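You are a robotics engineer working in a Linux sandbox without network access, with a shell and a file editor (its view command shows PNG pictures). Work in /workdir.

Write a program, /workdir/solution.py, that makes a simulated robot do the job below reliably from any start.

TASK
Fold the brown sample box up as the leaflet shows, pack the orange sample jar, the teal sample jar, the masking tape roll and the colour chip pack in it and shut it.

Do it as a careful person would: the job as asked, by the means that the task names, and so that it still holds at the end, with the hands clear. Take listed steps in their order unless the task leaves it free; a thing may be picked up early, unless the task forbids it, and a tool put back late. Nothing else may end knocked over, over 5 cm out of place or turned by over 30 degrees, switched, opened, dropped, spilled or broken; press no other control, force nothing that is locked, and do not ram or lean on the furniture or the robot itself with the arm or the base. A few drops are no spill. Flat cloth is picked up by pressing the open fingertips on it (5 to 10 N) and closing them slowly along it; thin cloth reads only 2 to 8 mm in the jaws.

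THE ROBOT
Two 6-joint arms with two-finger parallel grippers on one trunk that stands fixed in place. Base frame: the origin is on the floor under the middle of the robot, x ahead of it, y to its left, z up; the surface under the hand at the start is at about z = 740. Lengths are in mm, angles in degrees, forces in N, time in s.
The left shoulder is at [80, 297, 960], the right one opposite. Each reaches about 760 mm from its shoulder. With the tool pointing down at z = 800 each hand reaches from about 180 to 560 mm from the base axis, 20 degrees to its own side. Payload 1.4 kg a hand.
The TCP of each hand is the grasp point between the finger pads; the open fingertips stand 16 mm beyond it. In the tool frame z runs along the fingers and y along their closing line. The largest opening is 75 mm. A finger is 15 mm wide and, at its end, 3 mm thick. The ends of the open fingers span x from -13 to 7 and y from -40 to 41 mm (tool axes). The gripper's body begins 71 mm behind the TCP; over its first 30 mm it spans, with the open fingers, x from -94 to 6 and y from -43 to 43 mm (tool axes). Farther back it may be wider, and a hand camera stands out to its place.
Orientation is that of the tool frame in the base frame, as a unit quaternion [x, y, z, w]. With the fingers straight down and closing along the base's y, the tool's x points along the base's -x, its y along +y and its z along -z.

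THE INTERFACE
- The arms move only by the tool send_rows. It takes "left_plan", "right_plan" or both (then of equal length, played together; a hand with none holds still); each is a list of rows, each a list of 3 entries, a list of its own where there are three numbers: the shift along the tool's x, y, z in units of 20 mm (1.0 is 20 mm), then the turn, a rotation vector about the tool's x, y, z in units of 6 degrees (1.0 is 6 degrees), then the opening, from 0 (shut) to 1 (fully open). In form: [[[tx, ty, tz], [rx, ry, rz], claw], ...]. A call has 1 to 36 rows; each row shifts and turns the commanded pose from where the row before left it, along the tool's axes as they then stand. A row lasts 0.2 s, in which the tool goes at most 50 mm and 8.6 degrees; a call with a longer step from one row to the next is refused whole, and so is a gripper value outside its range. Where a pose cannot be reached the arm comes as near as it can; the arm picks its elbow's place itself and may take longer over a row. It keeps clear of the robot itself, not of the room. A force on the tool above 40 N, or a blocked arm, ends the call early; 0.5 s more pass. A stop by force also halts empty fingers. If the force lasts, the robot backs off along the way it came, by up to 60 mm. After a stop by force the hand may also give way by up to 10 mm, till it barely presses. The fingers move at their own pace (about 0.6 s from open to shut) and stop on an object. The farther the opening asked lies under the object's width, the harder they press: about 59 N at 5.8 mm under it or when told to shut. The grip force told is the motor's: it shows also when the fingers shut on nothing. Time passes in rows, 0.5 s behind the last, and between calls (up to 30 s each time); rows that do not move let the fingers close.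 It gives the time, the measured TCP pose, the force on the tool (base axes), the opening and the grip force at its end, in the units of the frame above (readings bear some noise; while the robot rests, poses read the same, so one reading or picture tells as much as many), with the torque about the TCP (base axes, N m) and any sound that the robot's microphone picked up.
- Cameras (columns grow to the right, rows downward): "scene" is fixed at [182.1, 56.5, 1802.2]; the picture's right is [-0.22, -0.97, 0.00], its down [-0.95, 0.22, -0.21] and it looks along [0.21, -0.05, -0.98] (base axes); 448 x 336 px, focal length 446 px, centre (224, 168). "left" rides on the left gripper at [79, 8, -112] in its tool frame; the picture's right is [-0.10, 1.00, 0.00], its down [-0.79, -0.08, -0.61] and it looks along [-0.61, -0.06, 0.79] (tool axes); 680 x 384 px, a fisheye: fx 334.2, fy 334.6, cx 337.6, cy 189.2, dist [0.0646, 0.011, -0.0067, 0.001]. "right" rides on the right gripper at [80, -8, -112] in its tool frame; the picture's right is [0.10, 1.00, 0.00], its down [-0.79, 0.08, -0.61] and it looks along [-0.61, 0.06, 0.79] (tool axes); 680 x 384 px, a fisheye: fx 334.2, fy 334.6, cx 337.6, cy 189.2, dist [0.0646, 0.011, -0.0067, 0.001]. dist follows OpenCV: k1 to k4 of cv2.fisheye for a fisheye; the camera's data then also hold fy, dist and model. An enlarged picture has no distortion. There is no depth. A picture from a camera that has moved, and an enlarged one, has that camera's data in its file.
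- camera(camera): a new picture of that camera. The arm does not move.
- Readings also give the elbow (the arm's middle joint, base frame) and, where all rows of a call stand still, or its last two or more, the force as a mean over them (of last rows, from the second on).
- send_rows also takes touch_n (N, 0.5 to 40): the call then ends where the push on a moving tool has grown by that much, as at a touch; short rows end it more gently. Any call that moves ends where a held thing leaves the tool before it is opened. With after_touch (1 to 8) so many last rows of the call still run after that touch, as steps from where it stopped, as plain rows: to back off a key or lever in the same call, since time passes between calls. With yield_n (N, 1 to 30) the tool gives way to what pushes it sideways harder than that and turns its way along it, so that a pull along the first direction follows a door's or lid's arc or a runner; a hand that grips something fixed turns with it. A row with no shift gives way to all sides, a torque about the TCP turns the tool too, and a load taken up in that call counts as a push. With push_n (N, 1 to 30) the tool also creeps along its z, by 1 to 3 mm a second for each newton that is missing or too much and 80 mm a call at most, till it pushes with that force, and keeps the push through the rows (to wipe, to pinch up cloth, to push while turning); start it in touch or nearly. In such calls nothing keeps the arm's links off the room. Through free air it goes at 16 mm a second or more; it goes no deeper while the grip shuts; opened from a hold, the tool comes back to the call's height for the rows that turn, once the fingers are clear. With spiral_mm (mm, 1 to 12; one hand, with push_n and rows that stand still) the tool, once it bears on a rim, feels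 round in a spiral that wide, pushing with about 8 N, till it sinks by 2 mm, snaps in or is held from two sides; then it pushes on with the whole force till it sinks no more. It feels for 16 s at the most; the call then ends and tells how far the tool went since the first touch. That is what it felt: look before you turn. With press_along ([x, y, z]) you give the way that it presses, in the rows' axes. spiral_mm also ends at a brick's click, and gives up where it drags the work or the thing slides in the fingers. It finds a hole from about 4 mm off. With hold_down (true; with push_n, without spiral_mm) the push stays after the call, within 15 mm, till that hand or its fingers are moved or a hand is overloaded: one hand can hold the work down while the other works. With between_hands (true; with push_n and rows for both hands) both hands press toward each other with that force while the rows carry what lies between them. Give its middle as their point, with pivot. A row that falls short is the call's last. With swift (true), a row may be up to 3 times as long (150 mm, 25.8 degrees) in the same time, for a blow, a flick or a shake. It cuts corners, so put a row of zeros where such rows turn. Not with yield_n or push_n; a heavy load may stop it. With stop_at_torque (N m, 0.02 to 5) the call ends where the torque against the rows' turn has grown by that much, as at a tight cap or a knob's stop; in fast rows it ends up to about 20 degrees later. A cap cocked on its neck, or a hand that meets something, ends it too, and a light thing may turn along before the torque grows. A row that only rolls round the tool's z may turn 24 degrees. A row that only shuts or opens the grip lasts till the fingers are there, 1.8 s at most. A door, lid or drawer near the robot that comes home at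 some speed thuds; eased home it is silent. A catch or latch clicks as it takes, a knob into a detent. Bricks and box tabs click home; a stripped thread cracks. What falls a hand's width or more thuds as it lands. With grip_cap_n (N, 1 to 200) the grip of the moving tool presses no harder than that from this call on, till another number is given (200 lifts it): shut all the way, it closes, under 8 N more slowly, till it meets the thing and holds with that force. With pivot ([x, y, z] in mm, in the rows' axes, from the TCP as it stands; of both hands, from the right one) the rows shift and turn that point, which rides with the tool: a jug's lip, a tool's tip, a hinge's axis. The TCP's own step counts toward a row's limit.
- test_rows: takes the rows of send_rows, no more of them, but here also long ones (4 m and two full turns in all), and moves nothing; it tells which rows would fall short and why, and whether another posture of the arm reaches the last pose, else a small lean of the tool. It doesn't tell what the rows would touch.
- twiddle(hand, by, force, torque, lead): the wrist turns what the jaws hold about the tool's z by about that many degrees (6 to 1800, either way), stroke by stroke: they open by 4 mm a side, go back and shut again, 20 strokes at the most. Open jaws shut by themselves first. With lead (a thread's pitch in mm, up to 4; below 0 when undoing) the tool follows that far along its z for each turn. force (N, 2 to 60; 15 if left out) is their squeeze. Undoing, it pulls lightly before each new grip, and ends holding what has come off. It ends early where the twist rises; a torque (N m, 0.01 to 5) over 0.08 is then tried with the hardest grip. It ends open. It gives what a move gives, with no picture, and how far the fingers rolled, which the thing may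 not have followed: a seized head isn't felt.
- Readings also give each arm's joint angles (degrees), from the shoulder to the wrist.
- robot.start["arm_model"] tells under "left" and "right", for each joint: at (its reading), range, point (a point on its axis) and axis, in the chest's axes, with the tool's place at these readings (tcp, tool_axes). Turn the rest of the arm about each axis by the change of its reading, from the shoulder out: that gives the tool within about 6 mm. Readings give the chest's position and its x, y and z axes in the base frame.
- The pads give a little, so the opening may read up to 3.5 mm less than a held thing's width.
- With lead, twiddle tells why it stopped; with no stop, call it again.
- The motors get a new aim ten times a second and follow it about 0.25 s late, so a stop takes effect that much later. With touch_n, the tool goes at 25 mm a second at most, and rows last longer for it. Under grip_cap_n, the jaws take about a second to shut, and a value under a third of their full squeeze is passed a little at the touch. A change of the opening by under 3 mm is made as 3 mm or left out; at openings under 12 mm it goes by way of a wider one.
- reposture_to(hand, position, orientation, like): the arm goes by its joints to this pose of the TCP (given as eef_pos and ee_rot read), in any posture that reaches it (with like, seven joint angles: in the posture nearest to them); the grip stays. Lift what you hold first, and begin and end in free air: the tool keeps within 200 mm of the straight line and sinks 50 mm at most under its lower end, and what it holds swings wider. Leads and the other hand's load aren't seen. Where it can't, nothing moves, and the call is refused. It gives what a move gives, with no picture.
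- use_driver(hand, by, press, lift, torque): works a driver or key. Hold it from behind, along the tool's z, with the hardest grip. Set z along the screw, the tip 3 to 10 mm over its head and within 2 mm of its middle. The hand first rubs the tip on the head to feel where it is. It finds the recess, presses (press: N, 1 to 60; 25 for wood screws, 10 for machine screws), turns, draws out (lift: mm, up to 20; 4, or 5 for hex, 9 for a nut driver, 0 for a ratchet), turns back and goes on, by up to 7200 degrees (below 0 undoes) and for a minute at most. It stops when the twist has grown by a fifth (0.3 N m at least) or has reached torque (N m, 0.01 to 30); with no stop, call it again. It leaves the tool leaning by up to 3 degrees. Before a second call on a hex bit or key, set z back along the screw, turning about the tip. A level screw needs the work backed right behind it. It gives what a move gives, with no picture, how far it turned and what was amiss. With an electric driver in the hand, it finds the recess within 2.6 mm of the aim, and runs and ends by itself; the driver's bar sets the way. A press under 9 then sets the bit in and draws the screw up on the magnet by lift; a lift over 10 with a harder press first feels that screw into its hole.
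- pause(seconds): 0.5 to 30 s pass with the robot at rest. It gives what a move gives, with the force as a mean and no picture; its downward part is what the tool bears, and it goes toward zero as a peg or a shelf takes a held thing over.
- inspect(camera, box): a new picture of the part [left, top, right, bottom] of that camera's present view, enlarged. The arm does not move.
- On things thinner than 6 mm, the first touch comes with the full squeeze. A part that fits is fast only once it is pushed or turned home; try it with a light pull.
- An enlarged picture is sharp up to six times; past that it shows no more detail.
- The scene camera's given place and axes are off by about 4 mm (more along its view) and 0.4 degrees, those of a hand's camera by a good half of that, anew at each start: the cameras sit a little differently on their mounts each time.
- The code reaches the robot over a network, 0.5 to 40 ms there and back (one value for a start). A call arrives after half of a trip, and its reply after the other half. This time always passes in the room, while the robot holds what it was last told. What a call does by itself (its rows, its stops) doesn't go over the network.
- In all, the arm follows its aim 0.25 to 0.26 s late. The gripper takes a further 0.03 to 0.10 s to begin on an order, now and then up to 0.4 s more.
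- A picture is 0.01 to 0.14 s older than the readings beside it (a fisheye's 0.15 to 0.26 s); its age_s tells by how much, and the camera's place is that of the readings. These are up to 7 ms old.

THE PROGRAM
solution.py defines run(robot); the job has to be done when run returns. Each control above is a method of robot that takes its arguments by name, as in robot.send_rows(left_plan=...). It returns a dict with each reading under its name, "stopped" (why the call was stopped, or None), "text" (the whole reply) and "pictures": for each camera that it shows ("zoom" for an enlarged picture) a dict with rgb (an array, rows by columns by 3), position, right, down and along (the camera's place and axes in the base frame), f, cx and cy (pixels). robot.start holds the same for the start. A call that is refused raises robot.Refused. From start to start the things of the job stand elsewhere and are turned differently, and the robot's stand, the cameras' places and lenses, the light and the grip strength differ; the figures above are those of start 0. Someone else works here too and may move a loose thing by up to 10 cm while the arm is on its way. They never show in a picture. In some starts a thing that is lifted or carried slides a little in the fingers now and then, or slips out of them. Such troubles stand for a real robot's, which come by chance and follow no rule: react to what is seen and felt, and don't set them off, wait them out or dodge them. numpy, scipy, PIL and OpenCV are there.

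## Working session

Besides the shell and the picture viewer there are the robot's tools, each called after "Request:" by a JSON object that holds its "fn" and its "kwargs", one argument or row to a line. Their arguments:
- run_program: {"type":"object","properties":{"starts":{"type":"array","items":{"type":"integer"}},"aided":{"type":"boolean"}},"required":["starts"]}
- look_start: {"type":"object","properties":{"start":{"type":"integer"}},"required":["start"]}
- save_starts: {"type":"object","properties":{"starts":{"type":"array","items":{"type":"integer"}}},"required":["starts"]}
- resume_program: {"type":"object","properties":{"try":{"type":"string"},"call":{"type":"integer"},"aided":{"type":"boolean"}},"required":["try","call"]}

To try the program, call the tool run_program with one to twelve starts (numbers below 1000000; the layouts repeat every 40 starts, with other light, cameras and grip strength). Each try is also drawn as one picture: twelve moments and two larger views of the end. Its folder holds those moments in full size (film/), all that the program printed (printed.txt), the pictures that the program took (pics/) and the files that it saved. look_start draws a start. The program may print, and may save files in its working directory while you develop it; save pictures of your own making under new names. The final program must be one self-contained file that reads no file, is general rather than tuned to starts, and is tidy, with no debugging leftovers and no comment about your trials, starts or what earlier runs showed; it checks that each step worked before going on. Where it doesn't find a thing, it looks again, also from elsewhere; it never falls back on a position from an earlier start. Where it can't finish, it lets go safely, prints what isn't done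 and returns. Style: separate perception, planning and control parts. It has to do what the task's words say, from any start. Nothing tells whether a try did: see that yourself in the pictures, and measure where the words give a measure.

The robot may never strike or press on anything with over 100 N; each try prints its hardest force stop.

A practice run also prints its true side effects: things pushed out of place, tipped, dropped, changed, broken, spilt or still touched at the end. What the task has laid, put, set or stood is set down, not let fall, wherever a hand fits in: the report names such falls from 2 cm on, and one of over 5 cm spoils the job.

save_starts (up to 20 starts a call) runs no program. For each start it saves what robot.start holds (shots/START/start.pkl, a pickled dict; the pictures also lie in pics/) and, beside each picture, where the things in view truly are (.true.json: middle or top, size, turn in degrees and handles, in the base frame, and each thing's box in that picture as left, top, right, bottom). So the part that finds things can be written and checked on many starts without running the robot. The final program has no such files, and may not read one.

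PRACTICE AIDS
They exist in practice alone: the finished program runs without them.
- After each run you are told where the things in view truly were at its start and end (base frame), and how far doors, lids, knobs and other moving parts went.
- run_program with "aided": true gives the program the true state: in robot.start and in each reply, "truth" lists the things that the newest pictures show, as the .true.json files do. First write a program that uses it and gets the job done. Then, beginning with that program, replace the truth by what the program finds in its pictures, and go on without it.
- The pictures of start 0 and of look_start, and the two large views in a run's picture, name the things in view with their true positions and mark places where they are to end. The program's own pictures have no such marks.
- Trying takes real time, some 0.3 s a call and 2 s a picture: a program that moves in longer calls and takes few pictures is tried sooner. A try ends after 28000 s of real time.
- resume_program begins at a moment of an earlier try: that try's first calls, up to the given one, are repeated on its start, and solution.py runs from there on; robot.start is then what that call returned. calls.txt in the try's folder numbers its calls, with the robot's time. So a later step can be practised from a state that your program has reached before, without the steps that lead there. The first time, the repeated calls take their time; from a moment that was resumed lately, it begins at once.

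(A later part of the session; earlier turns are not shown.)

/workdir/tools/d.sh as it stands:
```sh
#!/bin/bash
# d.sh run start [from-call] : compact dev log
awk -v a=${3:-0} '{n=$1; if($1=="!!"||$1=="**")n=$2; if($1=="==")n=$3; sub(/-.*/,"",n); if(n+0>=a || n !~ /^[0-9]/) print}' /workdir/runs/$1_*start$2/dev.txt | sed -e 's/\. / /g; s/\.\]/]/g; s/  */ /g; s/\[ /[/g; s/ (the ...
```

```bash
cd /workdir; W=135 tools/d.sh 085 0 | grep -v heldleft
```

```text
16 cal right 5 [0.5 -0.6 0.7 -0.7 2.3 4 -2.2 -1.4 4.2 -0.1 -0.1 0.1] err [2.6 -0.8 -0.5]
table edge 200.0 right -535.0 tray [492.5 262.5] [195 175] [482.0, 263.0, 747.0]
19-30 drag [340 -90 25] room 24 cost 0 al 0.85/92 [1.3 0.6 1.5 0 ] 
33 see 0.95 [363 -81 33] err [-3 3 0] near -1/0 far -1/0
33-41 drag [330 -80 33] room 25 cost 0 al 0.76/117 [1.7 -2.3 1.6 -0.4] 
44 see 0.98 [338 -84 35] err [-1 1 -0] near -0/0 far -0/0
44-52 drag [320 -80 35] room 22 cost 0 al 0.77/118 [1.1 -0.1 1.3 -0.1] 
55 see 0.97 [323 -80 36] err [-2 2 -0] near 0/0 far -1/0
76 cal right 12 [0.6 -0.3 0.5 -0.6 2.3 3.9 -2 -1.8 3.8 -0.3 -0.1 0.1] err [-0.1 1.3 -0 ]
89 flat 0.63 miss [-0.4 0.6 -0.8] [-0.2 0.1 -0 ] sd [0.4 0.3 0.7 0.3 0.4 0.2]
101 cal left 8 [0.6 0.1 0.6 -0.8 2.5 3.3 -0.5 0.4 3.6 -0.3 -0.1 -0.1] err [2.4 -0.6 -0.3]
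105 see 0.79 [324 -79 36] err [-1 3 0] 
== CK 106 t 224 next fold_sides real 196
106-120 crease far room 28 cost 0 al 0.94/68 [2.6 2.3 1.3 -0.4] 
123 see 0.97 [331 -76 35] err [2 1 -0] far 17/17 ffe -1/0 fbe -1/0
123-132 drag [320 -80 35] room 23 cost 0 al 0.77/117 [-0.8 2.3 0.9 -0.1] 
135 see 0.98 [323 -76 35] err [-2 2 -0] near 0/0 far 18/17
135-154 stand far 148 room 17 cost 0 al 0.90/75 [3.4 1.8 1.1 -0.1] 
158 see 0.84 [335 -69 35] err [1 -2 0] far 87/87 ffe -10/-10 fbe -12/-10
== CK 159 t 324 next fold_sides real 320
159-173 carry [370 -90 15] room 15 cost 0 al 0.88/168 [3.5 4.5 0.9 0.4] 
176 see 0.90 [369 -83 16] err [1 2 -0] near -1/1 far 88/86
176-189 crease near room 12 cost 0 al 0.96/74 [-1.9 1.3 0.2 0.5] 
192 see 0.92 [366 -83 17] err [-2 2 1] near 19/20 nfe 1/0 nbe -0/0
192-208 stand near 148 room 12 cost 7 al 0.98/79 [0.6 -0.7 -0.1 -0.3] 
211 see 0.87 [362 -87 16] err [2 1 0] near 67/69 nfe 1/-0 nbe 0/0
211-223 overfold near 148 room 10 cost 2 al 0.77/102 [-2 2.7 -0.4 0.2] 
226 see 0.88 [363 -88 16] err [3 -0 0] near 84/86 nfe -8/-8 nbe -9/-8
226-236 carry [350 -170 0] room 20 cost 0 al 0.87/169 [0.1 3.7 0.2 0.3] 
239 see 0.88 [347 -168 1] err [-2 -2 -0] near 86/86 far 87/87
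239-253 overfold near 154 room 11 cost 0 al 0.84/127 [0.1 2.1 -1.3 0.2] 
256 see 0.89 [351 -164 1] err [1 2 0] near 90/91 nfe -27/-27 nbe -26/-27
== CK 257 t 553 next fold_sides real 604
== CK 258 t 554 next fold_ears real 605
258-271 crease inner room 30 cost 0 al 0.72/76 [0.7 1.2 0 0 ] 
274 see 0.95 [352 -167 1] err [1 1 -0] inner 17/19
== CK 275 t 584 next fold_ears real 635
278 see 0.88 [352 -166 1] err [1 2 -0] nfe -27/-27 near 89/91 nbe -26/-27
278-290 carry [400 -170 0] room 17 cost 0 al 0.85/169 [-0.2 -0.2 0.1 0.3] 
293 see 0.83 [395 -175 0] err [-1 -3 0] near 91/91 far 85/86
293-308 ear near front ear 146 room 11 cost 0 al 0.76/105 [1.9 7 0.2 0.2] 
311 see 0.89 [397 -170 -3] err [1 2 0] nfe 84/84 near 90/92 nbe -26/-27
314 see 0.83 [393 -171 -3] err [-3 1 0] ffe -10/-9 far 86/86 fbe -10/-10
314-328 ear far front ear 146 room 14 cost 2 al 0.89/201 [3.3 -0.7 -0.3 -0.5] 
331 see 0.80 [389 -177 -1] err [0 1 1] ffe 85/86 far 87/87 fbe -10/-10
334 see 0.89 [391 -177 -2] err [2 1 0] nbe -27/-27 near 89/91 nfe 85/84
334-347 ear near back ear 146 room 14 cost 1 al 0.80/177 [-2.9 -1.1 -2 -0.1] 
350 see 0.84 [393 -176 -1] err [1 1 -0] nbe 87/87 near 91/92 nfe 83/84
353 see 0.78 [392 -177 -1] err [-0 0 0] fbe -9/-10 far 87/87 ffe 84/86
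353-368 ear far back ear 146 room 21 cost 0 al 0.79/170 [1.1 0.5 -1.1 -0.3] 
371 see 0.86 [379 -177 -2] err [0 -0 0] fbe 86/87 far 87/87 ffe 87/86
== CK 372 t 800 next fold_front real 947
377 see 0.92 [384 -178 -1] err [5 -1 1] 
378-384 pin room 44 cost 0 al 0.77/200 [-5.4 1.5 -2.5 -0.1] 
384-395 raise_front room 47 cost 0 al 0.83/93 [-2.4 0.9 -3.8 0.7] 
402 see 0.79 [380 -178 -2] err [2 2 0] front 51/51 inner 22/23 nfe 85/86 ffe 87/86
402-412 carry [410 -170 0] room 26 cost 0 al 0.72/136 [-1 1.5 -1.6 -0.3] 
415 see 0.81 [407 -173 -0] err [-0 -1 -0] near 90/91 far 88/86
419 see 0.81 [410 -174 1] err [3 -2 1] 
420-426 pin room 42 cost 1 al 0.68/204 [-0.7 3.9 -2.1 1.2] 
426-441 roll_over room 14 cost 0 al 0.86/117 [-1.8 0.6 -2.3 -0.5] 
444-453 lock room 17 cost 0 al 0.73/133 [0.3 -6.5 0 -0.7] 
 !! 471 heard: click, click
 !! 477 left REACH: row 1 (row 1: the arm would meet the other arm; short by 4.0 mm and 0.0 degrees)
 !! 480 left REACH: row 1 (row 1: the arm would meet the other arm; short by 24.0 mm and 1.0 degrees)
490 see 0.83 [417 -180 -2] err [1 -1 0] front 90/90 inner 180/180? nfe 90/90? ffe 90/90?
== CK 491 t 1023 next fold_wings real 1252
491-505 crease far wing room 16 cost 0 al 0.67/88 [-1.8 1.3 0.5 0.4] 
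509 see 0.82 [412 -175 -2] err [2 -1 0] fw -0/0?
512 see+ 0.72 [408 -175 -1] err [-2 -1 1] fw -0/0?
515 see++ 0.78 [410 -176 -1] err [-0 -2 1] fw 2/0?
515-531 stand far wing 149 room 13 cost 0 al 0.62/101 [2.2 0.5 1.3 -0.4] 
535 see 0.65 [410 -175 -3] err [1 -1 -1] fw 84/0?
538 see+ 0.66 WEAK [409 -175 -2] err [0 -1 -0] fw -2/0?
541 see+ 0.63 [409 -175 -2] err [0 -1 -0] fw 3/0?
544 see++ 0.78 [411 -175 -2] err [2 -1 -0] fw 91/0?
== CK 545 t 1132 next fold_wings real 1515
545-558 crease near wing room 11 cost 0 al 0.77/67 [-4.2 0.2 -0.3 -0.2] 
561 see 0.90 [407 -173 -2] err [-2 1 0] nw 19/21
561-577 stand near wing 149 room 21 cost 7 al 0.65/76 [0.3 -1.2 -0.8 -0.8] 
580 see 0.76 [394 -172 -2] err [-2 -2 0] nw 68/71
583 al 0.51/114 [0.6 1.1 -0.8 -0.5]
586 see 0.80 [397 -168 -2] err [1 2 0] 
589 al 0.49/114 [-2.2 -1.2 -0.7 -0.1]
592 see 0.77 [396 -168 -2] err [0 2 0] 
595 al 0.50/113 [-1.4 -2.4 -0.8 -0.3]
598 see 0.80 [396 -168 -2] err [0 2 0] 
580-598 overfold near wing 149 room 12 cost 2 al 0.50/113 [-1.4 -2.4 -0.8 -0.3] STOPPED
601 see 0.80 [395 -174 -2] err [-1 -4 0] nw 68/71
604 al 0.51/112 [0 3.1 -0.7 -0.2]
607 see 0.80 [396 -168 -2] err [0 2 0] 
610 al 0.50/114 [-1.8 -0.7 -0.8 -0.1]
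613 see 0.79 [396 -168 -2] err [0 2 0] 
616 al 0.50/113 [-1.7 -2 -0.8 -0.3]
619 see 0.78 [396 -168 -2] err [0 2 0] 
601-619 overfold near wing 149 room 12 cost 2 al 0.50/113 [-1.7 -2 -0.8 -0.3] STOPPED
622 see 0.79 [395 -174 -2] err [-1 -4 0] nw 68/71
625 al 0.50/112 [-0.1 3 -0.9 -0.3]
628 see 0.78 [396 -168 -2] err [0 2 0] 
631 al 0.49/114 [-2.4 -1 -0.6 -0 ]
634 see 0.79 [397 -168 -2] err [1 2 0] 
637 al 0.48/113 [-1.7 -2.1 -0.6 -0.3]
640 see 0.77 [396 -168 -2] err [0 2 0] 
622-640 overfold near wing 149 room 12 cost 2 al 0.48/113 [-1.7 -2.1 -0.6 -0.3] STOPPED
643 see 0.79 [395 -174 -2] err [-1 -4 0] nw 68/71
646 al 0.51/112 [0 2.8 -0.7 -0.2]
649 see 0.78 [396 -168 -2] err [0 2 0] 
652 al 0.47/113 [-2.2 -0.5 -0.6 -0.1]
655 see 0.78 [396 -168 -2] err [0 2 0] 
658 al 0.49/114 [-1.4 -2.2 -1 -0.3]
661 see 0.79 [397 -168 -2] err [1 2 0] 
643-661 overfold near wing 149 room 12 cost 2 al 0.49/114 [-1.4 -2.2 -1 -0.3] STOPPED
664 see 0.80 [395 -174 -2] err [-1 -4 0] nw 68/71
667 al 0.50/111 [0.4 3.2 -0.8 -0.3]
670 see 0.79 [396 -168 -2] err [0 2 0] 
673 al 0.50/113 [-2.2 -0.7 -0.8 -0 ]
676 see 0.80 [397 -168 -2] err [1 2 0] 
679 al 0.49/114 [-2 -2.1 -0.8 -0.3]
682 see 0.79 [396 -168 -2] err [0 2 0] 
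664-682 overfold near wing 149 room 12 cost 2 al 0.49/114 [-2 -2.1 -0.8 -0.3] STOPPED
685 see 0.80 [395 -174 -2] err [-1 -4 0] nw 68/71
688 al 0.50/112 [0.2 3 -0.9 -0.3]
691 see 0.81 [396 -168 -2] err [0 2 0] 
694 al 0.46/113 [-2.1 -0.4 -0.8 -0.1]
697 see 0.78 [396 -168 -2] err [0 2 0] 
700 al 0.49/113 [-1.3 -2.6 -0.8 -0.4]
703 see 0.78 [397 -168 -2] err [1 2 0] 
685-703 overfold near wing 149 room 12 cost 2 al 0.49/113 [-1.3 -2.6 -0.8 -0.4] STOPPED
706 see 0.79 [395 -174 -2] err [-1 -4 0] nw 68/71
709 al 0.51/110 [0.2 3.4 -1 -0.3]
712 see 0.79 [396 -168 -2] err [0 2 0] 
715 al 0.50/113 [-1.9 -0.8 -0.8 -0.2]
718 see 0.80 [396 -168 -2] err [0 2 0] 
721 al 0.49/113 [-1.5 -2.5 -0.8 -0.3]
724 see 0.79 [396 -168 -2] err [0 2 0] 
706-724 overfold near wing 149 room 12 cost 2 al 0.49/113 [-1.5 -2.5 -0.8 -0.3] STOPPED
727 see 0.80 [395 -174 -2] err [-1 -4 0] nw 68/71
727 RAISED the near wing panel would not stay up
733 see 0.85 [396 -170 -2] err [-0 0 0] front 91/90 inner 180/179? back -0/-3 lid 0/2 flap 1/1 far 92/90 fw 69/0? ffe 90/90? fbe 86/84 
736 al 0.52/112 [-0.5 -0.2 -0.9 -0.4]
739 see 0.85 [396 -170 -2] err [-0 0 0] 
742 al 0.50/111 [-1.2 -0.1 -0.7 -0.3]
745 see 0.85 [396 -170 -2] err [-0 0 0] 
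748 al 0.50/113 [-0.8 -0.5 -0.7 -0.4]
751 see 0.85 [396 -169 -2] err [-0 1 0] 
733-751 overfold near wing 149 room 12 cost 2 al 0.50/113 [-0.8 -0.5 -0.7 -0.4] STOPPED
754 see 0.85 [396 -169 -2] err [-0 1 0] nw 69/71
757 al 0.51/111 [-0.8 -0.2 -0.8 -0.3]
760 see 0.85 [396 -169 -2] err [0 1 0] 
763 al 0.50/111 [-0.4 -0.8 -0.6 -0.4]
766 see 0.86 [396 -170 -2] err [-0 0 0] 
769 al 0.52/109 [-0.8 -0.3 -0.9 -0.4]
772 see 0.86 [396 -170 -2] err [0 0 0] 
754-772 overfold near wing 149 room 12 cost 2 al 0.52/109 [-0.8 -0.3 -0.9 -0.4] STOPPED
775 see 0.85 [396 -170 -2] err [-0 0 0] nw 69/71
778 al 0.53/112 [-0.7 -0.5 -0.9 -0.4]
781 see 0.86 [395 -170 -2] err [-1 -0 0] 
784 al 0.50/111 [-0.3 0 -0.7 -0.4]
787 see 0.86 [396 -170 -2] err [-0 -0 0] 
790 al 0.49/111 [-0.5 0.2 -0.7 -0.4]
793 see 0.87 [395 -170 -2] err [-1 0 0] 
775-793 overfold near wing 149 room 12 cost 2 al 0.49/111 [-0.5 0.2 -0.7 -0.4] STOPPED
796 see 0.87 [395 -170 -2] err [-1 0 0] nw 69/71
799 al 0.52/112 [-0.3 -0.2 -0.9 -0.4]
802 see 0.87 [396 -170 -2] err [-0 0 0] 
805 al 0.52/111 [-0.1 -0.1 -0.7 -0.5]
808 see 0.85 [396 -169 -2] err [-0 1 0] 
811 al 0.52/110 [-0.4 -0.7 -0.8 -0.4]
814 see 0.86 [396 -169 -2] err [-0 1 0] 
796-814 overfold near wing 149 room 12 cost 2 al 0.52/110 [-0.4 -0.7 -0.8 -0.4] STOPPED
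817 see 0.85 [396 -169 -2] err [-0 1 0] nw 68/71
820 al 0.52/111 [-0.5 -0.7 -0.8 -0.4]
823 see 0.85 [396 -170 -2] err [0 0 0] 
826 al 0.51/109 [-0.9 0.1 -0.7 -0.3]
829 see 0.86 [396 -170 -2] err [-0 0 0] 
832 al 0.51/110 [-0.3 0 -0.8 -0.4]
835 see 0.86 [396 -170 -2] err [-0 0 0] 
817-835 overfold near wing 149 room 12 cost 2 al 0.51/110 [-0.3 0 -0.8 -0.4] STOPPED
838 see 0.86 [396 -170 -2] err [-0 -0 0] nw 68/71
841 al 0.50/111 [-0.8 0.6 -1.1 -0.3]
844 see 0.87 [396 -170 -2] err [-0 0 0] 
847 al 0.54/106 [-0.4 -0.3 -0.9 -0.3]
850 see 0.86 [396 -169 -2] err [-0 1 0] 
853 al 0.53/108 [-0.8 -0.7 -1 -0.4]
856 see 0.87 [396 -170 -2] err [-0 0 0] 
838-856 overfold near wing 149 room 12 cost 2 al 0.53/108 [-0.8 -0.7 -1 -0.4] STOPPED
859 see 0.86 [396 -170 -2] err [-0 0 0] nw 69/71
862 al 0.52/111 [-0.4 -0.1 -0.7 -0.4]
865 see 0.87 [396 -170 -2] err [-0 0 0] 
868 al 0.52/111 [-1 -0.1 -0.8 -0.4]
871 see 0.86 [396 -169 -2] err [-0 1 0] 
874 al 0.52/109 [-0 -0.1 -0.8 -0.5]
877 see 0.85 [396 -170 -2] err [-0 0 0] 
859-877 overfold near wing 149 room 12 cost 2 al 0.52/109 [-0 -0.1 -0.8 -0.5] STOPPED
880 see 0.85 [396 -170 -2] err [-0 0 0] nw 69/71
883 al 0.54/104 [-0.6 -0.3 -0.7 -0.4]
886 see 0.85 [396 -170 -2] err [-0 0 0] 
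889 al 0.53/110 [-0.6 -0 -1 -0.5]
892 see 0.86 [396 -169 -2] err [-0 1 0] 
895 al 0.53/104 [-0.6 -0.5 -1 -0.4]
898 see 0.86 [396 -169 -2] err [-0 1 0] 
880-898 overfold near wing 149 room 12 cost 2 al 0.53/104 [-0.6 -0.5 -1 -0.4] STOPPED
901 see 0.86 [396 -169 -2] err [-0 1 0] nw 69/71
904 al 0.54/108 [-0.8 0.2 -0.9 -0.3]
907 see 0.86 [396 -170 -2] err [-0 0 0] 
910 al 0.51/109 [-0.2 -0.2 -1 -0.5]
913 see 0.85 [396 -170 -2] err [-0 0 0] 
916 al 0.54/107 [-0.2 -0.2 -1 -0.6]
919 see 0.86 [396 -170 -2] err [-0 0 0] 
901-919 overfold near wing 149 room 12 cost 2 al 0.54/107 [-0.2 -0.2 -1 -0.6] STOPPED
922 see 0.87 [396 -170 -2] err [-0 0 0] nw 68/71
922 RAISED the near wing panel would not stay up
FAILED in fold_wings the near wing panel would not stay up
```

```bash
cd /workdir; ls runs/085_start0/pics | sed -n '1,200p' | tr '\n' ' ' | cut -c1-900; cat tools/cat.py | head -20
```

```text
000_left.json 000_left.png 000_right.json 000_right.png 000_scene.json 000_scene.png 005_right.json 005_right.png 009_right.json 009_right.png 013_right.json 013_right.png 016_right.json 016_right.png 020_right.json 020_right.png 024_scene.json 024_scene.png 028_right.json 028_right.png 042_right.json 042_right.png 046_right.json 046_right.png 056_right.json 056_right.png 060_right.json 060_right.png 070_right.json 070_right.png 074_right.json 074_right.png 078_right.json 078_right.png 082_right.json 082_right.png 086_right.json 086_right.png 090_right.json 090_right.png 094_right.json 094_right.png 097_right.json 097_right.png 102_left.json 102_left.png 106_left.json 106_left.png 110_left.json 110_left.png 113_left.json 113_left.png 117_left.json 117_left.png 120_left.json 120_left.png 124_left.json 124_left.png 127_left.json 127_left.png 132_right.json 132_right.png 137_right.json 137_
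import sys,cv2,numpy as np
# usage: cat.py out cols scale files...
out=sys.argv[1]; cols=int(sys.argv[2]); sc=float(sys.argv[3]); ims=[cv2.imread(f) for f in sys.argv[4:]]
ims=[cv2.resize(i,None,fx=sc,fy=sc,interpolation=cv2.INTER_CUBIC if sc>1 else cv2.INTER_AREA) for i in ims]
H=max(i.shape[0] for i in ims);W=max(i.shape[1] for i in ims)
o=[]
for i,f in zip(ims,sys.argv[4:]):
    c=np.zeros((H,W,3),np.uint8); c[:i.shape[0],:i.shape[1]]=i; cv2.putText(c,f.split('/')[-1][:-4],(4,14),0,0.5,(0,255,255),1); o.append(c)
while len(o)%cols: o.append(o[0]*0)
cv2.imwrite(out,np.vstack([np.hstack(o[i:i+cols]) for i in range(0,len(o),cols)]))
```

View /workdir/runs/085_start0/film.png

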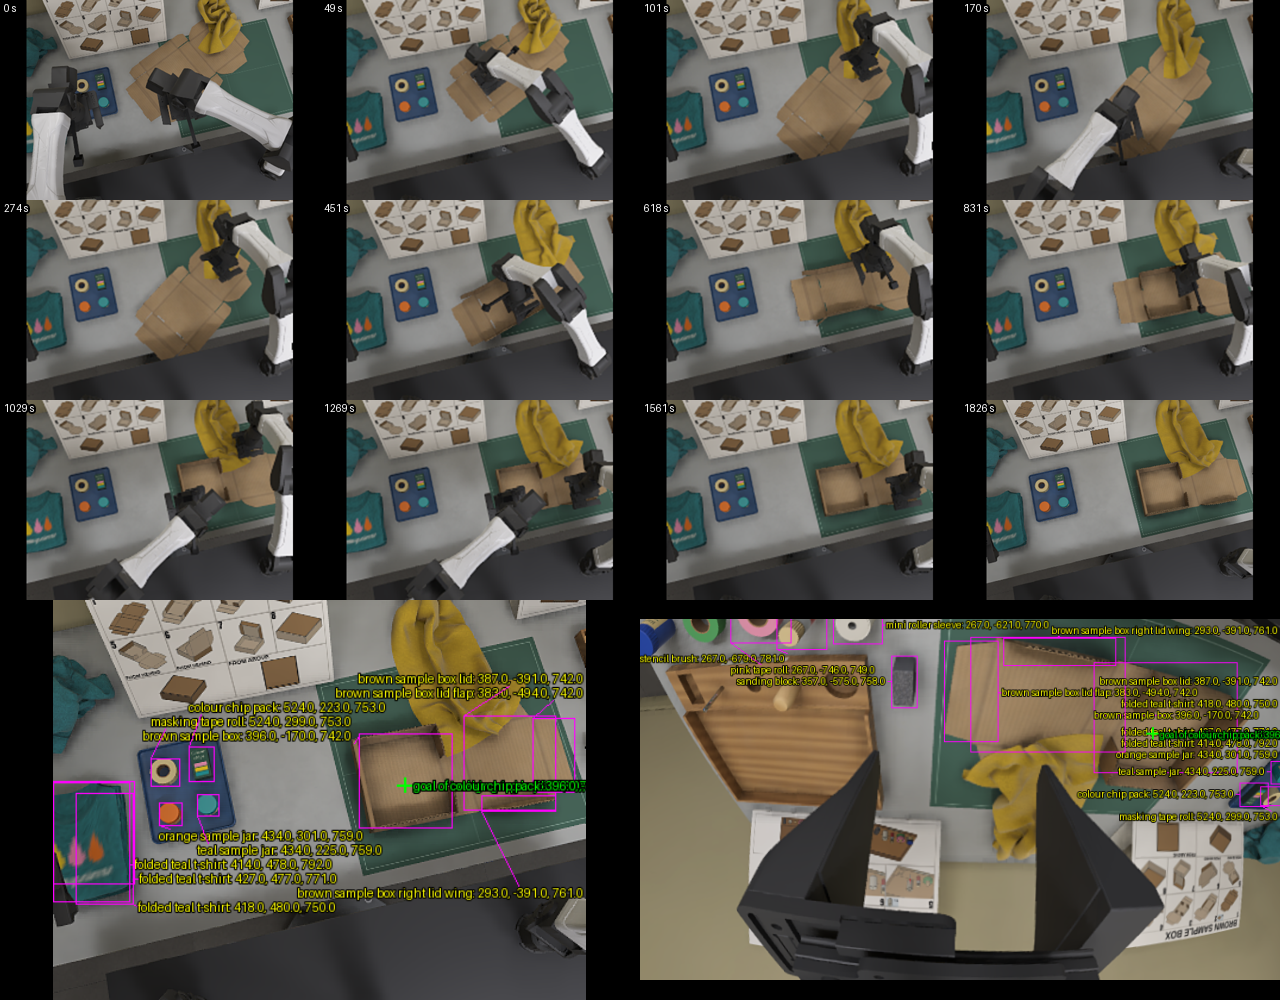

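```bash
cd /workdir && W=125 tools/d.sh 085 5 | grep -v heldleft | grep -v ' see 0\.[6-9]' ; echo; W=125 tools/d.sh 085 26 | grep -v heldleft | grep -v ' see 0\.[6-9]' | head -120
```

```text
16 cal right 5 [-0.2 -0.7 1.7 2.4 0.5 -1.8 -0.9 2.4 0.9 0 0 0 ] err [-15.6 -4.7 -1.3]
table edge 325.0 right -590.0 tray [577.5 190 ] [215 180] None
19-27 drag [450 -220 -14] room 20 cost 0 al 0.87/117 [3.6 4.5 2.3 0.3] 
52 cal right 12 [-0.7 -0.1 0.9 2.8 0.2 -2.1 -0.6 2.1 0.9 -0 -0 -0.1] err [-14.8 -6 -0.7]
74 cal left 7 [1.1 0.9 -0.3 2.2 1.3 0.3 -0.5 -1.1 0.1 -0.5 0.2 0 ] err [-13.9 -7.9 -0.5]
== CK 79 t 174 next fold_sides real 135
79-91 crease far room 9 cost 0 al 0.97/87 [4.7 7 0.4 0.4] 
94-105 drag [460 -220 -12] room 30 cost 0 al 0.88/115 [-0.5 1.3 -0.6 0.1] 
108-123 stand far 148 room 10 cost 0 al 0.97/75 [5 7.7 0.5 0.6] 
== CK 127 t 269 next fold_sides real 233
127-140 carry [450 -230 0] room 12 cost 0 al 0.94/154 [2.8 6.2 -0.6 0.5] 
 !! 152 row 1 (right): force at 40 N
143-157 crease near room 9 cost 0 al 0.97/76 [-3.5 0.2 -0.3 0.2] 
164 see+ 0.98 [461 -228 1] err [-15 -7 -1] near 3/4 nfe -0/0 nbe 4/1
164-176 crease near room 7 cost 0 al 0.96/80 [-2.7 2 -0.5 0.1] 
 !! 189 row 1 (right): force at 40 N
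179-198 stand near 148 room 17 cost 7 al 0.96/81 [-2.3 0.2 -1 -0.4] 
202-212 carry [420 -230 0] room 17 cost 0 al 0.99/183 [-3.5 1.2 -0.2 0.1] 
215-228 overfold near 148 room 12 cost 2 al 0.97/91 [-0.5 0.9 -1.1 -0.3] 
== CK 232 t 485 next fold_sides real 454
== CK 233 t 486 next fold_ears real 455
233-247 crease inner room 33 cost 0 al 0.82/81 [-1.9 3.5 0.4 -0.1] 
== CK 251 t 516 next fold_ears real 482
254-267 carry [430 -230 0] room 20 cost 0 al 0.99/173 [-3.5 1.8 -0.9 0 ] 
270-283 ear near front ear 146 room 36 cost 0 al 0.91/127 [-0.6 3.2 0.1 0.3] 
289-300 carry [440 -220 15] room 14 cost 0 al 0.99/170 [-0 -0 -0.9 -0.3] 
303-318 ear far front ear 146 room 14 cost 1 al 0.90/173 [1.3 0.4 -0.4 -0.3] 
324-336 carry [440 -220 15] room 39 cost 0 al 0.98/181 [-2.1 -1.7 -1 -0.2] 
339-352 ear near back ear 146 room 38 cost 0 al 0.98/159 [-1.2 0 -1.6 -0 ] 
358-373 ear far back ear 146 room 14 cost 1 al 0.95/195 [4.9 0.4 -1.5 -0.1] 
379 see+ 0.97 [458 -181 -10] err [-15 -6 -1] fbe 64/63 far 89/89 ffe 86/87
379-394 ear far back ear 146 room 27 cost 0 al 0.91/200 [1.6 0.3 -1.7 0 ] 
== CK 398 t 819 next fold_front real 826
404-413 pin room 44 cost 0 al 0.93/198 [-1 2.2 -1.5 -0.6] 
413-425 raise_front room 43 cost 0 al 0.94/97 [-1 1.8 -6.3 -0.1] 
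432-444 carry [450 -180 0] room 49 cost 0 al 0.92/136 [-1 2 -0.3 0.1] 
452-460 pin room 39 cost 0 al 0.88/200 [-0 2 -1.2 -0.9] 
460-478 roll_over room 34 cost 0 al 0.78/118 [-1.9 -0.5 -3.5 -0.9] 
481-492 lock room 13 cost 0 al 0.97/115 [1.7 -5.2 2 -1.6] 
 !! 496 heard: click, click
 !! 500 left REACH: row 5 (row 5: the arm would meet the other arm; short by 12.0 mm and 0.0 degrees)
 !! 503 left REACH: row 1 (row 1: the arm would meet the other arm; short by 21.0 mm and 0.0 degrees)
 !! 506 left REACH: row 1 (row 1: the arm would meet the other arm; short by 21.0 mm and 0.0 degrees)
506 RAISED the left hand is caught
 !! 509 left REACH: row 1 (row 1: the arm would meet the other arm; short by 21.0 mm and 1.0 degrees)
 !! 512 left REACH: row 1 (row 1: the arm would meet the other arm; short by 21.0 mm and 0.0 degrees)
 !! 515 left REACH: row 1 (row 1: the arm would meet the other arm; short by 21.0 mm and 0.0 degrees)
515 RAISED the left hand is caught
527-537 lock room 11 cost 0 al 0.97/113 [-0.1 1.4 -1.1 0.1] 
547 see+ 0.97 [457 -192 -3] err [-16 -8 -1] front 48/90 inner 26/179 nfe 93/90 ffe 94/90
552-559 pin room 39 cost 0 al 0.64/213 [0 1.7 -2.4 -0.8] 
559-572 roll_over room 41 cost 0 al 0.60/107 [-4.1 1.1 -2.1 -0.5] 
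575-584 lock room 12 cost 0 al 0.97/115 [-0.7 1.2 -0.4 -1 ] 
 !! 592 left REACH: row 4 (row 4: the arm would meet the other arm; short by 8.0 mm and 0.0 degrees)
 !! 595 left REACH: row 1 (row 1: the arm would meet the other arm; short by 21.0 mm and 0.0 degrees)
 !! 598 left REACH: row 1 (row 1: the arm would meet the other arm; short by 21.0 mm and 0.0 degrees)
598 RAISED the left hand is caught
FAILED in fold_front the left hand is caught
 !! 601 left REACH: row 1 (row 1: the arm would meet the other arm; short by 23.0 mm and 1.0 degrees)
 !! 604 left REACH: row 1 (row 1: the arm would meet the other arm; short by 20.0 mm and 0.0 degrees)
 !! 607 left REACH: row 1 (row 1: the arm would meet the other arm; short by 22.0 mm and 0.0 degrees)
607 RAISED the left hand is caught

15 cal right 5 [-0.1 -0.6 1.1 2.3 1.8 -1.4 -0.8 2.7 2.3 -0.1 0.1 0.1] err [-13.8 -9 -0.6]
table edge 230.0 right -700.0 tray [480 42.5] [210 165] None
18-26 drag [400 -270 -9] room 42 cost 0 al 0.87/113 [-0.6 1.4 0.6 -0 ] 
51 cal right 12 [-0.3 -0.3 1 2.2 1.5 -1.7 -0.5 2.6 2 -0.2 0 -0 ] err [-14.5 -6.6 -0.1]
70 cal left 6 [2.2 -0.8 1.4 -4.1 1.2 1.6 0.9 -2 -3 -0.2 0.1 -0.1] err [-2.9 -12.3 -1.4]
== CK 75 t 152 next fold_sides real 122
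75-88 crease far room 31 cost 0 al 0.97/66 [0.8 2.1 0.1 -0.3] 
91-109 stand far 148 room 20 cost 0 al 0.97/72 [0.3 3.5 -0.1 0.2] 
== CK 113 t 236 next fold_sides real 210
113-127 crease near room 16 cost 0 al 0.96/74 [-1.5 2.6 0.6 0.1] 
134 see+ 0.98 [416 -270 -9] err [-13 -9 -1] near 3/4 nfe 0/0 nbe 3/1
134-147 crease near room 16 cost 0 al 0.96/76 [-3.7 2.7 0.8 -0.3] 
150-164 carry [370 -320 -15] room 28 cost 0 al 0.95/165 [3.5 -1.8 -1.3 -0.6] 
167-183 stand near 148 room 14 cost 6 al 0.96/78 [-0.5 -1 -0.2 0 ] 
186-199 overfold near 148 room 15 cost 0 al 0.96/95 [-1.6 1.9 -0.6 0.2] 
== CK 203 t 427 next fold_sides real 408
== CK 204 t 428 next fold_ears real 409
204-215 crease inner room 42 cost 0 al 0.80/79 [-1.4 1.2 -0.4 -0.1] 
== CK 219 t 455 next fold_ears real 435
222-237 ear near front ear 146 room 25 cost 0 al 0.79/118 [-0.6 4.9 -0.8 0.2] 
240-252 ear near front ear 146 room 33 cost 0 al 0.91/189 [-0.2 -1.1 -0.7 -0 ] 
 !! 270 right REACH: row 1 (row 1: the arm can't take that pose from this posture; short by 0.0 mm and 3.0 degrees)
258-271 carry [360 -330 10] room 24 cost 0 al 0.93/163 [3.2 0.9 -1.9 0.2] 
275-290 ear far front ear 146 room 13 cost 0 al 0.84/203 [-1.1 -0.6 -1.1 -0.2] 
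296-310 ear near back ear 146 room 12 cost 0 al 0.94/172 [-2.3 -0.8 -0.6 0 ] 
316-331 ear far back ear 146 room 13 cost 2 al 0.86/170 [1.3 -2 -0.4 -0.3] 
== CK 335 t 708 next fold_front real 734
341-348 pin room 39 cost 0 al 0.89/177 [-11 5.2 -0.9 1.1] 
348-357 raise_front room 24 cost 0 al 0.93/100 [-2.9 1.4 -2.5 0.3] 
367 see+ 0.89 [355 -330 6] err [-14 -9 -0] front 24/23 inner 6/21? nfe 90/88 ffe 86/87
370 see++ 0.90 [354 -327 6] err [-15 -6 0] front 24/23 inner 18/21 nfe 87/88 ffe 87/87
375-381 pin room 36 cost 0 al 0.91/183 [-5.6 7.2 -1 1.6] 
381-393 raise_front room 22 cost 0 al 0.88/158 [0.5 4.3 -1.9 -0.4] 
403 see+ 0.95 [354 -331 6] err [-15 -6 -0] front 24/24 inner 20/21 nfe 87/88 ffe 85/87
408-415 pin room 34 cost 0 al 0.90/192 [-2.7 7.5 -1.2 1.7] 
415-427 raise_front room 21 cost 0 al 0.86/173 [3 4.4 -1.6 -0.1] 
437 see+ 0.94 [353 -334 6] err [-15 -6 -0] front 25/24 inner 19/21 nfe 87/88 ffe 85/87
442-449 pin room 38 cost 0 al 0.91/177 [-12.3 4.3 -1.2 1.1] 
449-459 raise_front room 23 cost 0 al 0.86/165 [-4.7 0.7 -2.7 -0.5] 
469 see+ 0.97 [352 -338 6] err [-15 -7 -0] front 25/25 inner 19/21 nfe 87/88 ffe 85/87
474-482 pin room 38 cost 0 al 0.91/177 [-12.1 4.9 -1 1.2] 
482-494 raise_front room 23 cost 0 al 0.83/166 [-4.4 1.3 -2.2 -0 ] 
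504 see+ 0.95 [351 -340 6] err [-15 -6 -0] front 26/25 inner 19/21 nfe 86/88 ffe 85/86
509-515 pin room 36 cost 0 al 0.91/179 [-10.7 4.6 -1 1.2] 
515-526 raise_front room 22 cost 0 al 0.85/166 [-1.2 1.9 -2.1 0.1] 
536 see+ 0.96 [350 -344 6] err [-15 -6 -0] front 25/25 inner 20/21 nfe 86/88 ffe 85/86
541-550 pin room 36 cost 0 al 0.89/174 [-10.7 5.3 -0.8 1.3] 
550-562 raise_front room 22 cost 0 al 0.84/165 [-3 1 -2 -0.1] 
572 see+ 0.97 [350 -346 6] err [-14 -5 -0] front 27/26 inner 19/21 nfe 87/88 ffe 84/86
572 RAISED the front wall did not lock
576-590 carry [370 -300 -15] room 25 cost 0 al 0.87/123 [0.9 3.2 -1 0.2] 
598-606 pin room 34 cost 0 al 0.89/172 [-12.4 1.5 -1.1 1.5] 
606-618 raise_front room 32 cost 2 al 0.87/171 [-1.8 -3.1 -4.1 -0.4] 
630-639 pin room 34 cost 0 al 0.86/167 [-14.1 0.5 -0.9 1.4] 
639-655 roll_over room 6 cost 0 al 0.87/122 [-4.9 -2.2 -3.5 -0.3] 
658-668 lock room 15 cost 0 al 0.98/110 [-8.6 -7.8 0.8 0.2] 
 !! 677 heard: click, click
== CK 691 t 1557 next fold_wings real 1629
691-705 crease far wing room 31 cost 0 al 0.92/62 [-0.1 -0.3 -0 0.2] 
711 see+ 0.97 [372 -312 -17] err [-14 -7 -1] fw 4/4
711-722 crease far wing room 12 cost 0 al 0.97/99 [-1.8 -2.6 -0.5 0.4] 
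728 see+ 0.98 [373 -315 -17] err [-13 -8 -1] fw 5/5
 !! 738 row 9 (right): force at 40 N
728-741 crease far wing room 12 cost 0 al 0.94/99 [-2.4 -2.2 -0.5 0.5] STOPPED
745-757 crease far wing room 13 cost 0 al 0.97/98 [-2 -0.5 -0.7 0.8] 
763 see+ 0.98 [369 -314 -19] err [-14 -7 -1] fw 5/5
763-777 crease far wing room 13 cost 0 al 0.98/99 [-1.6 -3.1 -0.4 0.3] 
780-797 stand far wing 149 room 17 cost 0 al 0.97/74 [-3 -2.4 -0.7 0.2] 
== CK 802 t 1765 next fold_wings real 1832
802-812 carry [440 -270 -20] room 23 cost 0 al 0.96/155 [0.7 0 -0.6 0.3] 
815-829 crease near wing room 14 cost 0 al 0.94/99 [-3.6 -3.8 -0.6 0.1] 
832-848 stand near wing 149 room 13 cost 7 al 0.97/112 [0.8 -0.9 -0.1 -0.2] 
851-864 overfold near wing 149 room 13 cost 2 al 0.92/109 [-1.6 -1.9 -1.9 -0.1] 
== CK 868 t 1906 next fold_wings real 1980
== CK 869 t 1907 next fold_flap real 1980
869-881 crease flap room 19 cost 2 al 0.92/164 [-3.4 -1.2 -1.7 0.2] 
 !! 901 right REACH: row 1 (row 1: the arm can't take that pose from this posture; short by 0.0 mm and 4.0 degrees)
884-902 stand flap 100 room 20 cost 0 al 0.96/173 [-2.7 -0.4 -2.1 0.2] 
== CK 907 t 1974 next fold_flap real 2050
== CK 908 t 1975 next raise_lid real 2050
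908-918 carry [450 -250 -15] room 46 cost 0 al 0.93/129 [0.1 6 -1.4 -0.3] 
926-936 hold room 21 cost 0 al 0.95/316 [0.9 2 -0.6 0.1] 
939-952 lift_lid room 10 cost 2 al 0.79/194 [0.6 -1 -4.8 -0.1] 
958 see+ 0.92 [450 -245 -15] err [-15 -7 -0] back 27/-0 lid 10/8 flap 57/57
958-969 lift_lid room 22 cost 7 al 0.96/222 [3.5 -5.1 -2.2 -0.1] 
 !! 978 the left forearm leant on something, up to 7 N
 !! 979 the left forearm leant on something, up to 7 N
 !! 980 the left forearm leant on something, up to 5 N
972-980 push_lid room 15 cost 2 al 0.97/72 [-0.2 2.4 -1 0.3] 
== CK 988 t 2146 next pack real 2304
992 thing orange 0.98 [442 87] [3.2 -8.8] 0 uv [-95 311]
992 thing teal s 0.99 [438 11] [-0.3 -9.3] 0 uv [-82 236]
992 thing maskin 0.38 [531 80] [1.7 -13.3] 0 uv [-7 324]
992 thing colour 0.96 [528 6] [-0.3 -10.8] 0 uv [7 252]
995 thing maskin 0.38 [531 80] [1.7 -13.3] 0 uv [-7 324]
998 thing maskin 0.25 [625 -335] [95.9 -428.3] 0 uv [178 -59]
1001 thing maskin 0.99 [529 88] [-0.3 -5 ] 0 uv [-15 329]
1004 thing maskin 1.00 [533 77] [4 -15.7] 0 uv [-9 319]
1008 thing orange 0.51 [439 93] [0.5 -2.5] 0 uv [-104 316]
1012 thing orange 0.99 [442 87] [3 -9] 0 uv [-100 310]
1016 thing orange 0.58 [439 93] [0.2 -2.8] 0 uv [-104 316]
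1020 thing orange 0.98 [442 87] [2.7 -9.3] 0 uv [-100 310]
1024 thing orange 0.51 [440 93] [1.5 -3 ] 0 uv [-103 316]
1028 thing orange 0.98 [441 86] [2.5 -9.5] 0 uv [-101 309]
1032 thing orange 0.65 [442 93] [2.7 -3.3] 0 uv [-102 316]
1036 thing orange 0.98 [443 86] [3.7 -9.8] 0 uv [-99 309]
1040 thing orange 0.49 [438 94] [-0.5 -2 ] 0 uv [-105 316]
1044 thing orange 0.98 [442 86] [3.5 -10 ] 0 uv [-99 309]
1048 thing orange 0.62 [440 94] [0.7 -2.3] 0 uv [-104 316]
1052 thing orange 0.98 [442 86] [3.2 -10.3] 0 uv [-100 309]
1052 RAISED the orange sample jar could not be put in the box
1059 thing orange 0.58 [438 95] [-1 -1] 0 uv [-101 317]
1063 thing orange 0.99 [442 87] [3 -9] 0 uv [-96 310]
1067 thing orange 0.58 [441 93] [1.7 -2.8] 0 uv [-98 316]
1071 thing orange 0.99 [442 87] [2.7 -9.3] 0 uv [-96 310]
1075 thing orange 0.57 [437 93] [-1.5 -3 ] 0 uv [-101 315]
1079 thing orange 0.98 [441 86] [2.5 -9.5] 0 uv [-96 309]
1083 thing orange 0.59 [440 94] [1.2 -1.8] 0 uv [-99 317]
1087 thing orange 0.98 [443 86] [3.7 -9.8] 0 uv [-95 309]
1091 thing orange 0.51 [440 94] [1 -2] 0 uv [-99 316]
```

```bash
cd /workdir && W=125 tools/d.sh 085 33 | grep -v heldleft | grep -v ' see 0\.[6-9]' | sed -e 's/room [0-9]* //; s/ al \(0\.[6-9][0-9]\|1.00\)\/.*\] *$//' | awk '{printf "%s; ", $0} NR%3==0{print ""}'
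```

```text
16 cal right 5 [1.4 0 -0.2 0 0.9 0.3 -0.8 -2.8 -4.5 0.2 0.1 0.1] err [-0.7 6.1 1.5]; table edge 195.0 right -525.0 tray [443.2 232.7] [183.4 216.6] [448.0, 223.0, 747.0]; 41 cal right 12 [1.2 0 -0.1 0.2 0.8 0.2 -1 -3.1 -4.2 -0 0.2 -0 ] err [-2.4 5.3 1.5]; 
69 cal left 9 [-0.4 -0.3 1.1 0.2 1.8 2 -1.1 0.1 -0.8 -0.1 -0 -0 ] err [0.6 3.9 1 ]; == CK 74 t 167 next fold_sides real 124; 74-87 crease far cost 0; 
 !! 100 row 1 (right): force at 40 N; 90-109 stand far 148 cost 0; == CK 114 t 247 next fold_sides real 224; 
114-129 carry [380 -150 10] cost 0; 132-144 crease near cost 0; 147-164 stand near 148 cost 7; 
168-180 overfold near 148 cost 2; 183-196 overfold near 154 cost 2; == CK 200 t 435 next fold_sides real 444; 
== CK 201 t 436 next fold_ears real 445; 201-212 crease inner cost 0; == CK 216 t 464 next fold_ears real 473; 
219-234 ear near front ear 146 cost 2; 240-255 ear far front ear 146 cost 2; 261-276 ear near back ear 146 cost 0; 
282-297 ear far back ear 146 cost 0; == CK 301 t 650 next fold_front real 712; 307-315 pin cost 0; 
315-325 raise_front cost 0; 332-344 carry [440 -160 0] cost 0; 352-359 pin cost 0; 
359-375 roll_over cost 0; 378-389 lock cost 0; 418-428 carry [440 -160 0] cost 0; 
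 !! 442 heard: click, click; 431-442 lock cost 0; 452 see+ 0.95 [447 -159 -2] err [-1 7 1] front 57/90? inner 10/179? nfe 88/90? ffe 95/90; 
455 see++ 0.93 [449 -160 -2] err [1 6 1] front 89/90 inner 182/179? nfe 85/90 ffe 90/90?; == CK 456 t 947 next fold_wings real 1036; 456-468 carry [450 -160 -15] cost 0; 
471-485 crease far wing cost 0; 491 see+ 0.97 [455 -163 -15] err [-0 8 1] fw -0/0; 491-503 crease far wing cost 0; 
509 see+ 0.97 [453 -164 -14] err [-0 7 2] fw 3/3; 509-520 crease far wing cost 0; 523-535 crease far wing cost 0; 
541 see+ 0.98 [456 -166 -14] err [-0 7 1] fw 30/30; 541-560 stand far wing 149 cost 0; == CK 565 t 1153 next fold_wings real 1265; 
565-577 crease near wing cost 0; 583 see+ 0.96 [455 -169 -15] err [-3 4 1] nw -1/0; 583-595 crease near wing cost 0; 
601 see+ 0.97 [458 -169 -14] err [-1 4 1] nw 3/4; 601-613 crease near wing cost 0; 616-628 carry [440 -160 -20] cost 0; 
631-649 stand near wing 149 cost 6;  !! 662 right REACH: row 5 (row 5: the arm would meet the robot's body; short by 5.0 mm and 1.0 degrees); 653-665 overfold near wing 149 cost 0 al 0.97/114 [0.6 -1.6 -2.5 -0.4] STOPPED; 
 !! 678 right REACH: row 5 (row 5: the arm would meet the robot's body; short by 9.0 mm and 2.0 degrees); 669-681 overfold near wing 149 cost 0 al 0.97/113 [0.4 -3.3 -2.4 -0.5] STOPPED;  !! 693 right REACH: row 4 (row 4: the arm would meet the robot's body; short by 6.0 mm and 1.0 degrees); 
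685-696 overfold near wing 149 cost 0 al 0.97/114 [0.7 -3.3 -2.5 -0.5] STOPPED;  !! 709 right REACH: row 4 (row 4: the arm would meet the robot's body; short by 8.0 mm and 2.0 degrees); 700-712 overfold near wing 149 cost 0 al 0.97/114 [0.4 -3 -2.4 -0.5] STOPPED; 
 !! 725 right REACH: row 4 (row 4: the arm would meet the robot's body; short by 8.0 mm and 2.0 degrees); 716-728 overfold near wing 149 cost 0 al 0.97/114 [0.3 -2.7 -2.6 -0.5] STOPPED; 732 RAISED the near wing panel would not stay up; 
 !! 744 right REACH: row 4 (row 4: the arm would meet the robot's body; short by 7.0 mm and 2.0 degrees); 736-747 overfold near wing 149 cost 0 al 0.97/113 [-1.1 0.6 -3 -0.1] STOPPED;  !! 760 right REACH: row 4 (row 4: the arm would meet the robot's body; short by 9.0 mm and 2.0 degrees); 
751-763 overfold near wing 149 cost 0 al 0.98/114 [0.7 -3.1 -2.8 -0.5] STOPPED;  !! 776 right REACH: row 4 (row 4: the arm would meet the robot's body; short by 11.0 mm and 2.0 degrees); 767-779 overfold near wing 149 cost 0 al 0.98/114 [0.6 -3.6 -2.7 -0.6] STOPPED; 
 !! 791 right REACH: row 4 (row 4: the arm would meet the robot's body; short by 10.0 mm and 2.0 degrees); 783-794 overfold near wing 149 cost 0 al 0.97/114 [-0.7 -1.4 -3 -0.3] STOPPED;  !! 806 right REACH: row 3 (row 3: the arm would meet the robot's body; short by 4.0 mm and 1.0 degrees); 
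798-809 overfold near wing 149 cost 0 al 0.97/114 [0.1 -3.3 -2.9 -0.5] STOPPED; 813-826 overfold near wing 149 cost 0; == CK 830 t 1615 next fold_wings real 1717; 
== CK 831 t 1616 next fold_flap real 1718; 831-845 crease flap cost 0; 848-864 stand flap 100 cost 0; 
== CK 868 t 1681 next fold_flap real 1791; == CK 869 t 1682 next raise_lid real 1792; 869-878 carry [430 -120 5] cost 0; 
886-894 hold cost 0; 897-909 lift_lid cost 2;  !! 918 the left forearm leant on something, up to 6 N; 
912-920 push_lid cost 2; == CK 928 t 1814 next pack real 1976; 932 thing orange 0.98 [383 253] [-8 7.5] 0 uv [-23 383]; 
932 thing teal s 0.97 [406 181] [-6.5 8.5] 0 uv [-7 310]; 932 thing maskin 0.61 [470 276] [-7 6] 0 uv [65 399]; 932 thing colour 1.04 [491 205] [-8 8.5] 0 uv [80 327]; 
935 thing maskin 0.61 [470 276] [-7 6] 0 uv [65 399]; 938 thing maskin 0.14 [580 -58] [102.9 -328 ] 0 uv [147 57]; 941 thing maskin 0.94 [469 275] [-8 5.3] 0 uv [57 398]; 
944 thing maskin 0.99 [470 275] [-6.8 5.1] 0 uv [58 397]; 945-956 carry [380 -90 5] cost 0; 963 thing orange 0.85 [380 252] [-10.8 6.2] 0 uv [28 345]; 
969 did left rating 11 tilt 20 w 38.9; 978 did left rating 11 tilt 20 w 50.8; 969-978 place left 20 cost 1; 
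980 thing orange 0.95 [406 -144] [2.3 1.2] 0 uv [15 -52]; 983 thing teal s 0.99 [404 180] [-7.8 7.2] 0 uv [45 271]; 988 did left rating 10 tilt 32 w 38.9; 
998 did left rating 7 tilt 32 w 50.8; 988-998 place left 32 cost 5; 1000 thing teal s 0.89 [344 -150] [-0.4 -2.2] 0 uv [-48 -52]; 
1003 thing maskin 1.00 [469 278] [-8 8.3] 0 uv [119 362]; 1010 did left rating 11 tilt 10 w 52.6; 1021 did left rating 7 tilt 10 w 64.6; 
1010-1021 place left -10 cost 5; 1023 thing maskin 0.89 [420 -68] [-0.4 2.5] 0 uv [36 23]; 1027 thing colour 1.03 [493 204] [-6.2 7.2] 0 uv [135 286]; 
1032 did left rating 12 tilt 0 w 35.1; 1042 did left rating 11 tilt 0 w 48.1; 1032-1042 place left 0 cost 0; 
1044 thing colour 1.06 [350 -72] [0.1 4.8] 0 uv [-34 25]; == CK 1046 t 2042 next shut real 2187; 1046-1055 backstop cost 0; 
1055-1064 lower_lid cost 0 al 0.59/114 [-5.8 -8.7 3.3 0.9] ;  flap [89.5 135 ] true [99.7 146.7] L [-5.3 126.8 63.3] back 90;  flap [89.9 136.8] true [98.9 148.3] L [-5.1 107.1 63.6] back 90; 
 flap [91.7 151.6] true [91.5 150.3] L [-3.1 101.6 62.9] back 84;  flap [58.3 103.2] true [77.9 144.6] L [-0.1 108.9 56.7] back 88;  flap [77.6 112.6] true [78 145.9] L [20.3 92.3 58.8] back 89; 
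 flap [73.9 83.1] true [77.6 152.1] L [17.8 91.7 65.1] back 90;  flap [70.3 120.7] true [61.3 157.6] L [12.3 73.5 68.6] back 90; 1102 see+ 0.91 [389 -85 11] err [-1 5 1] back 48/49 lid 46/45 flap 87/-2?; 
1103-1112 backstop cost 0; 1112-1121 lower_lid cost 0;  flap [56.2 109.2] true [81 178] L [-2.9 126 64.1] back 90; 
 flap [53 107.9] true [81 178] L [-2.2 103.6 64 ] back 90;  flap [56.8 108.5] true [80.6 178.5] L [-0.4 78.1 70.5] back 90; 1147 see+ 0.91 [373 -80 7] err [1 4 1] back 53/53 lid 60/59 flap 66/-22; 
1148-1157 backstop cost 0; 1157-1166 lower_lid cost 0;  flap [83.7 67.3] true [103.1 125.2] L [-2.3 128 62.2] back 86; 
 flap [78.8 53.9] true [102.8 125.6] L [-2.9 104.9 64.2] back 86;  flap [83.1 67.8] true [85.4 131.5] L [-3.4 87.5 67.5] back 86;  flap [63 78.3] true [69.7 133.6] L [-2.4 71.1 69.1] back 86; 
1195 see+ 0.91 [374 -79 8] err [-0 5 1] back 81/82 lid 60/59 flap 104/-27; 1196-1205 backstop cost 0 al 0.58/227 [-2.6 -3 -2.4 -0.4] ; 1208 al 0.35/139 [1.8 5.4 3.5 -0.8]; 
1205-1208 lower_lid cost 0 al 0.35/139 [1.8 5.4 3.5 -0.8] STOPPED; 1219 see+ 0.87 [375 -91 8] err [-0 3 1] back 49/49 lid 56/56 flap 84/-27?; 1219 RAISED the lid would not stay shut; 
1223 see 0.37 WEAK [356 -27 -2] err [4 17 4] front 89/90? inner 180/179? back 46/58? lid 63/62? flap 82/-9? far 96/90 fw 89/8; 1226 see 0.35 WEAK [451 -107 36] err [82 -96 1] front 89/90? inner 180/179? back 49/60? lid 56/62? flap 87/18? far 91/90? fw ; 1232 see 0.27 WEAK [348 26 48] err [57 -44 2] front 82/90? inner 180/179? back 49/58? lid 56/62? flap 87/1? far 94/90? fw 89/; 
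1235-1247 carry [370 -90 10] cost 9; 1250 see 0.57 [366 -82 9] err [-3 8 1] near 88/90 far 93/92; 1254 al 0.51/203 [-0.7 -5.9 -2.2 -0.5]; 
1257 see 0.59 [369 -86 8] err [0 4 0] ; 1260 al 0.54/205 [-0.3 -0.5 -2.6 0.3]; 1263 see 0.57 [369 -86 8] err [-0 4 0] ; 
1266 al 0.50/204 [-0.4 -0.3 -2.2 0.4]; 1251-1269 backstop cost 0 al 0.50/204 [-0.4 -0.3 -2.2 0.4] STOPPED; 1276 see+ 0.93 [369 -86 9] err [-0 4 1] back 10/10 lid 48/49 flap 65/64; 
1277-1286 backstop cost 0;  !! 1294 row 3 (right): force at 43 N; 1286-1298 lower_lid cost 2 al 0.88/109 [-6.4 0.4 -2.1 0.3] STOPPED; 
1311 see+ 0.93 [399 -77 26] err [-1 6 2] back 16/16 lid 51/51 flap 92/64?; 1311-1323 carry [400 -90 5] cost 0; 1327-1336 backstop cost 0; 
 !! 1344 row 3 (right): force at 47 N; 1336-1348 lower_lid cost 0 al 0.62/110 [-4.8 1.5 -1.9 0.5] STOPPED; 1361 see+ 0.90 [439 -75 22] err [1 5 1] back 18/16 lid 50/52 flap 87/64?; 
1361-1373 carry [440 -80 5] cost 0; 1377-1386 backstop cost 0;  !! 1394 row 3 (right): force at 44 N; 
1386-1398 lower_lid cost 0 al 0.59/110 [-4.6 1 -2.7 0.3] STOPPED; 1411 see+ 0.86 [480 -66 22] err [2 4 1] back 17/16 lid 51/51 flap 101/64?; 1411 RAISED the lid would not stay shut; 
FAILED in shut the lid would not stay shut; 
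```

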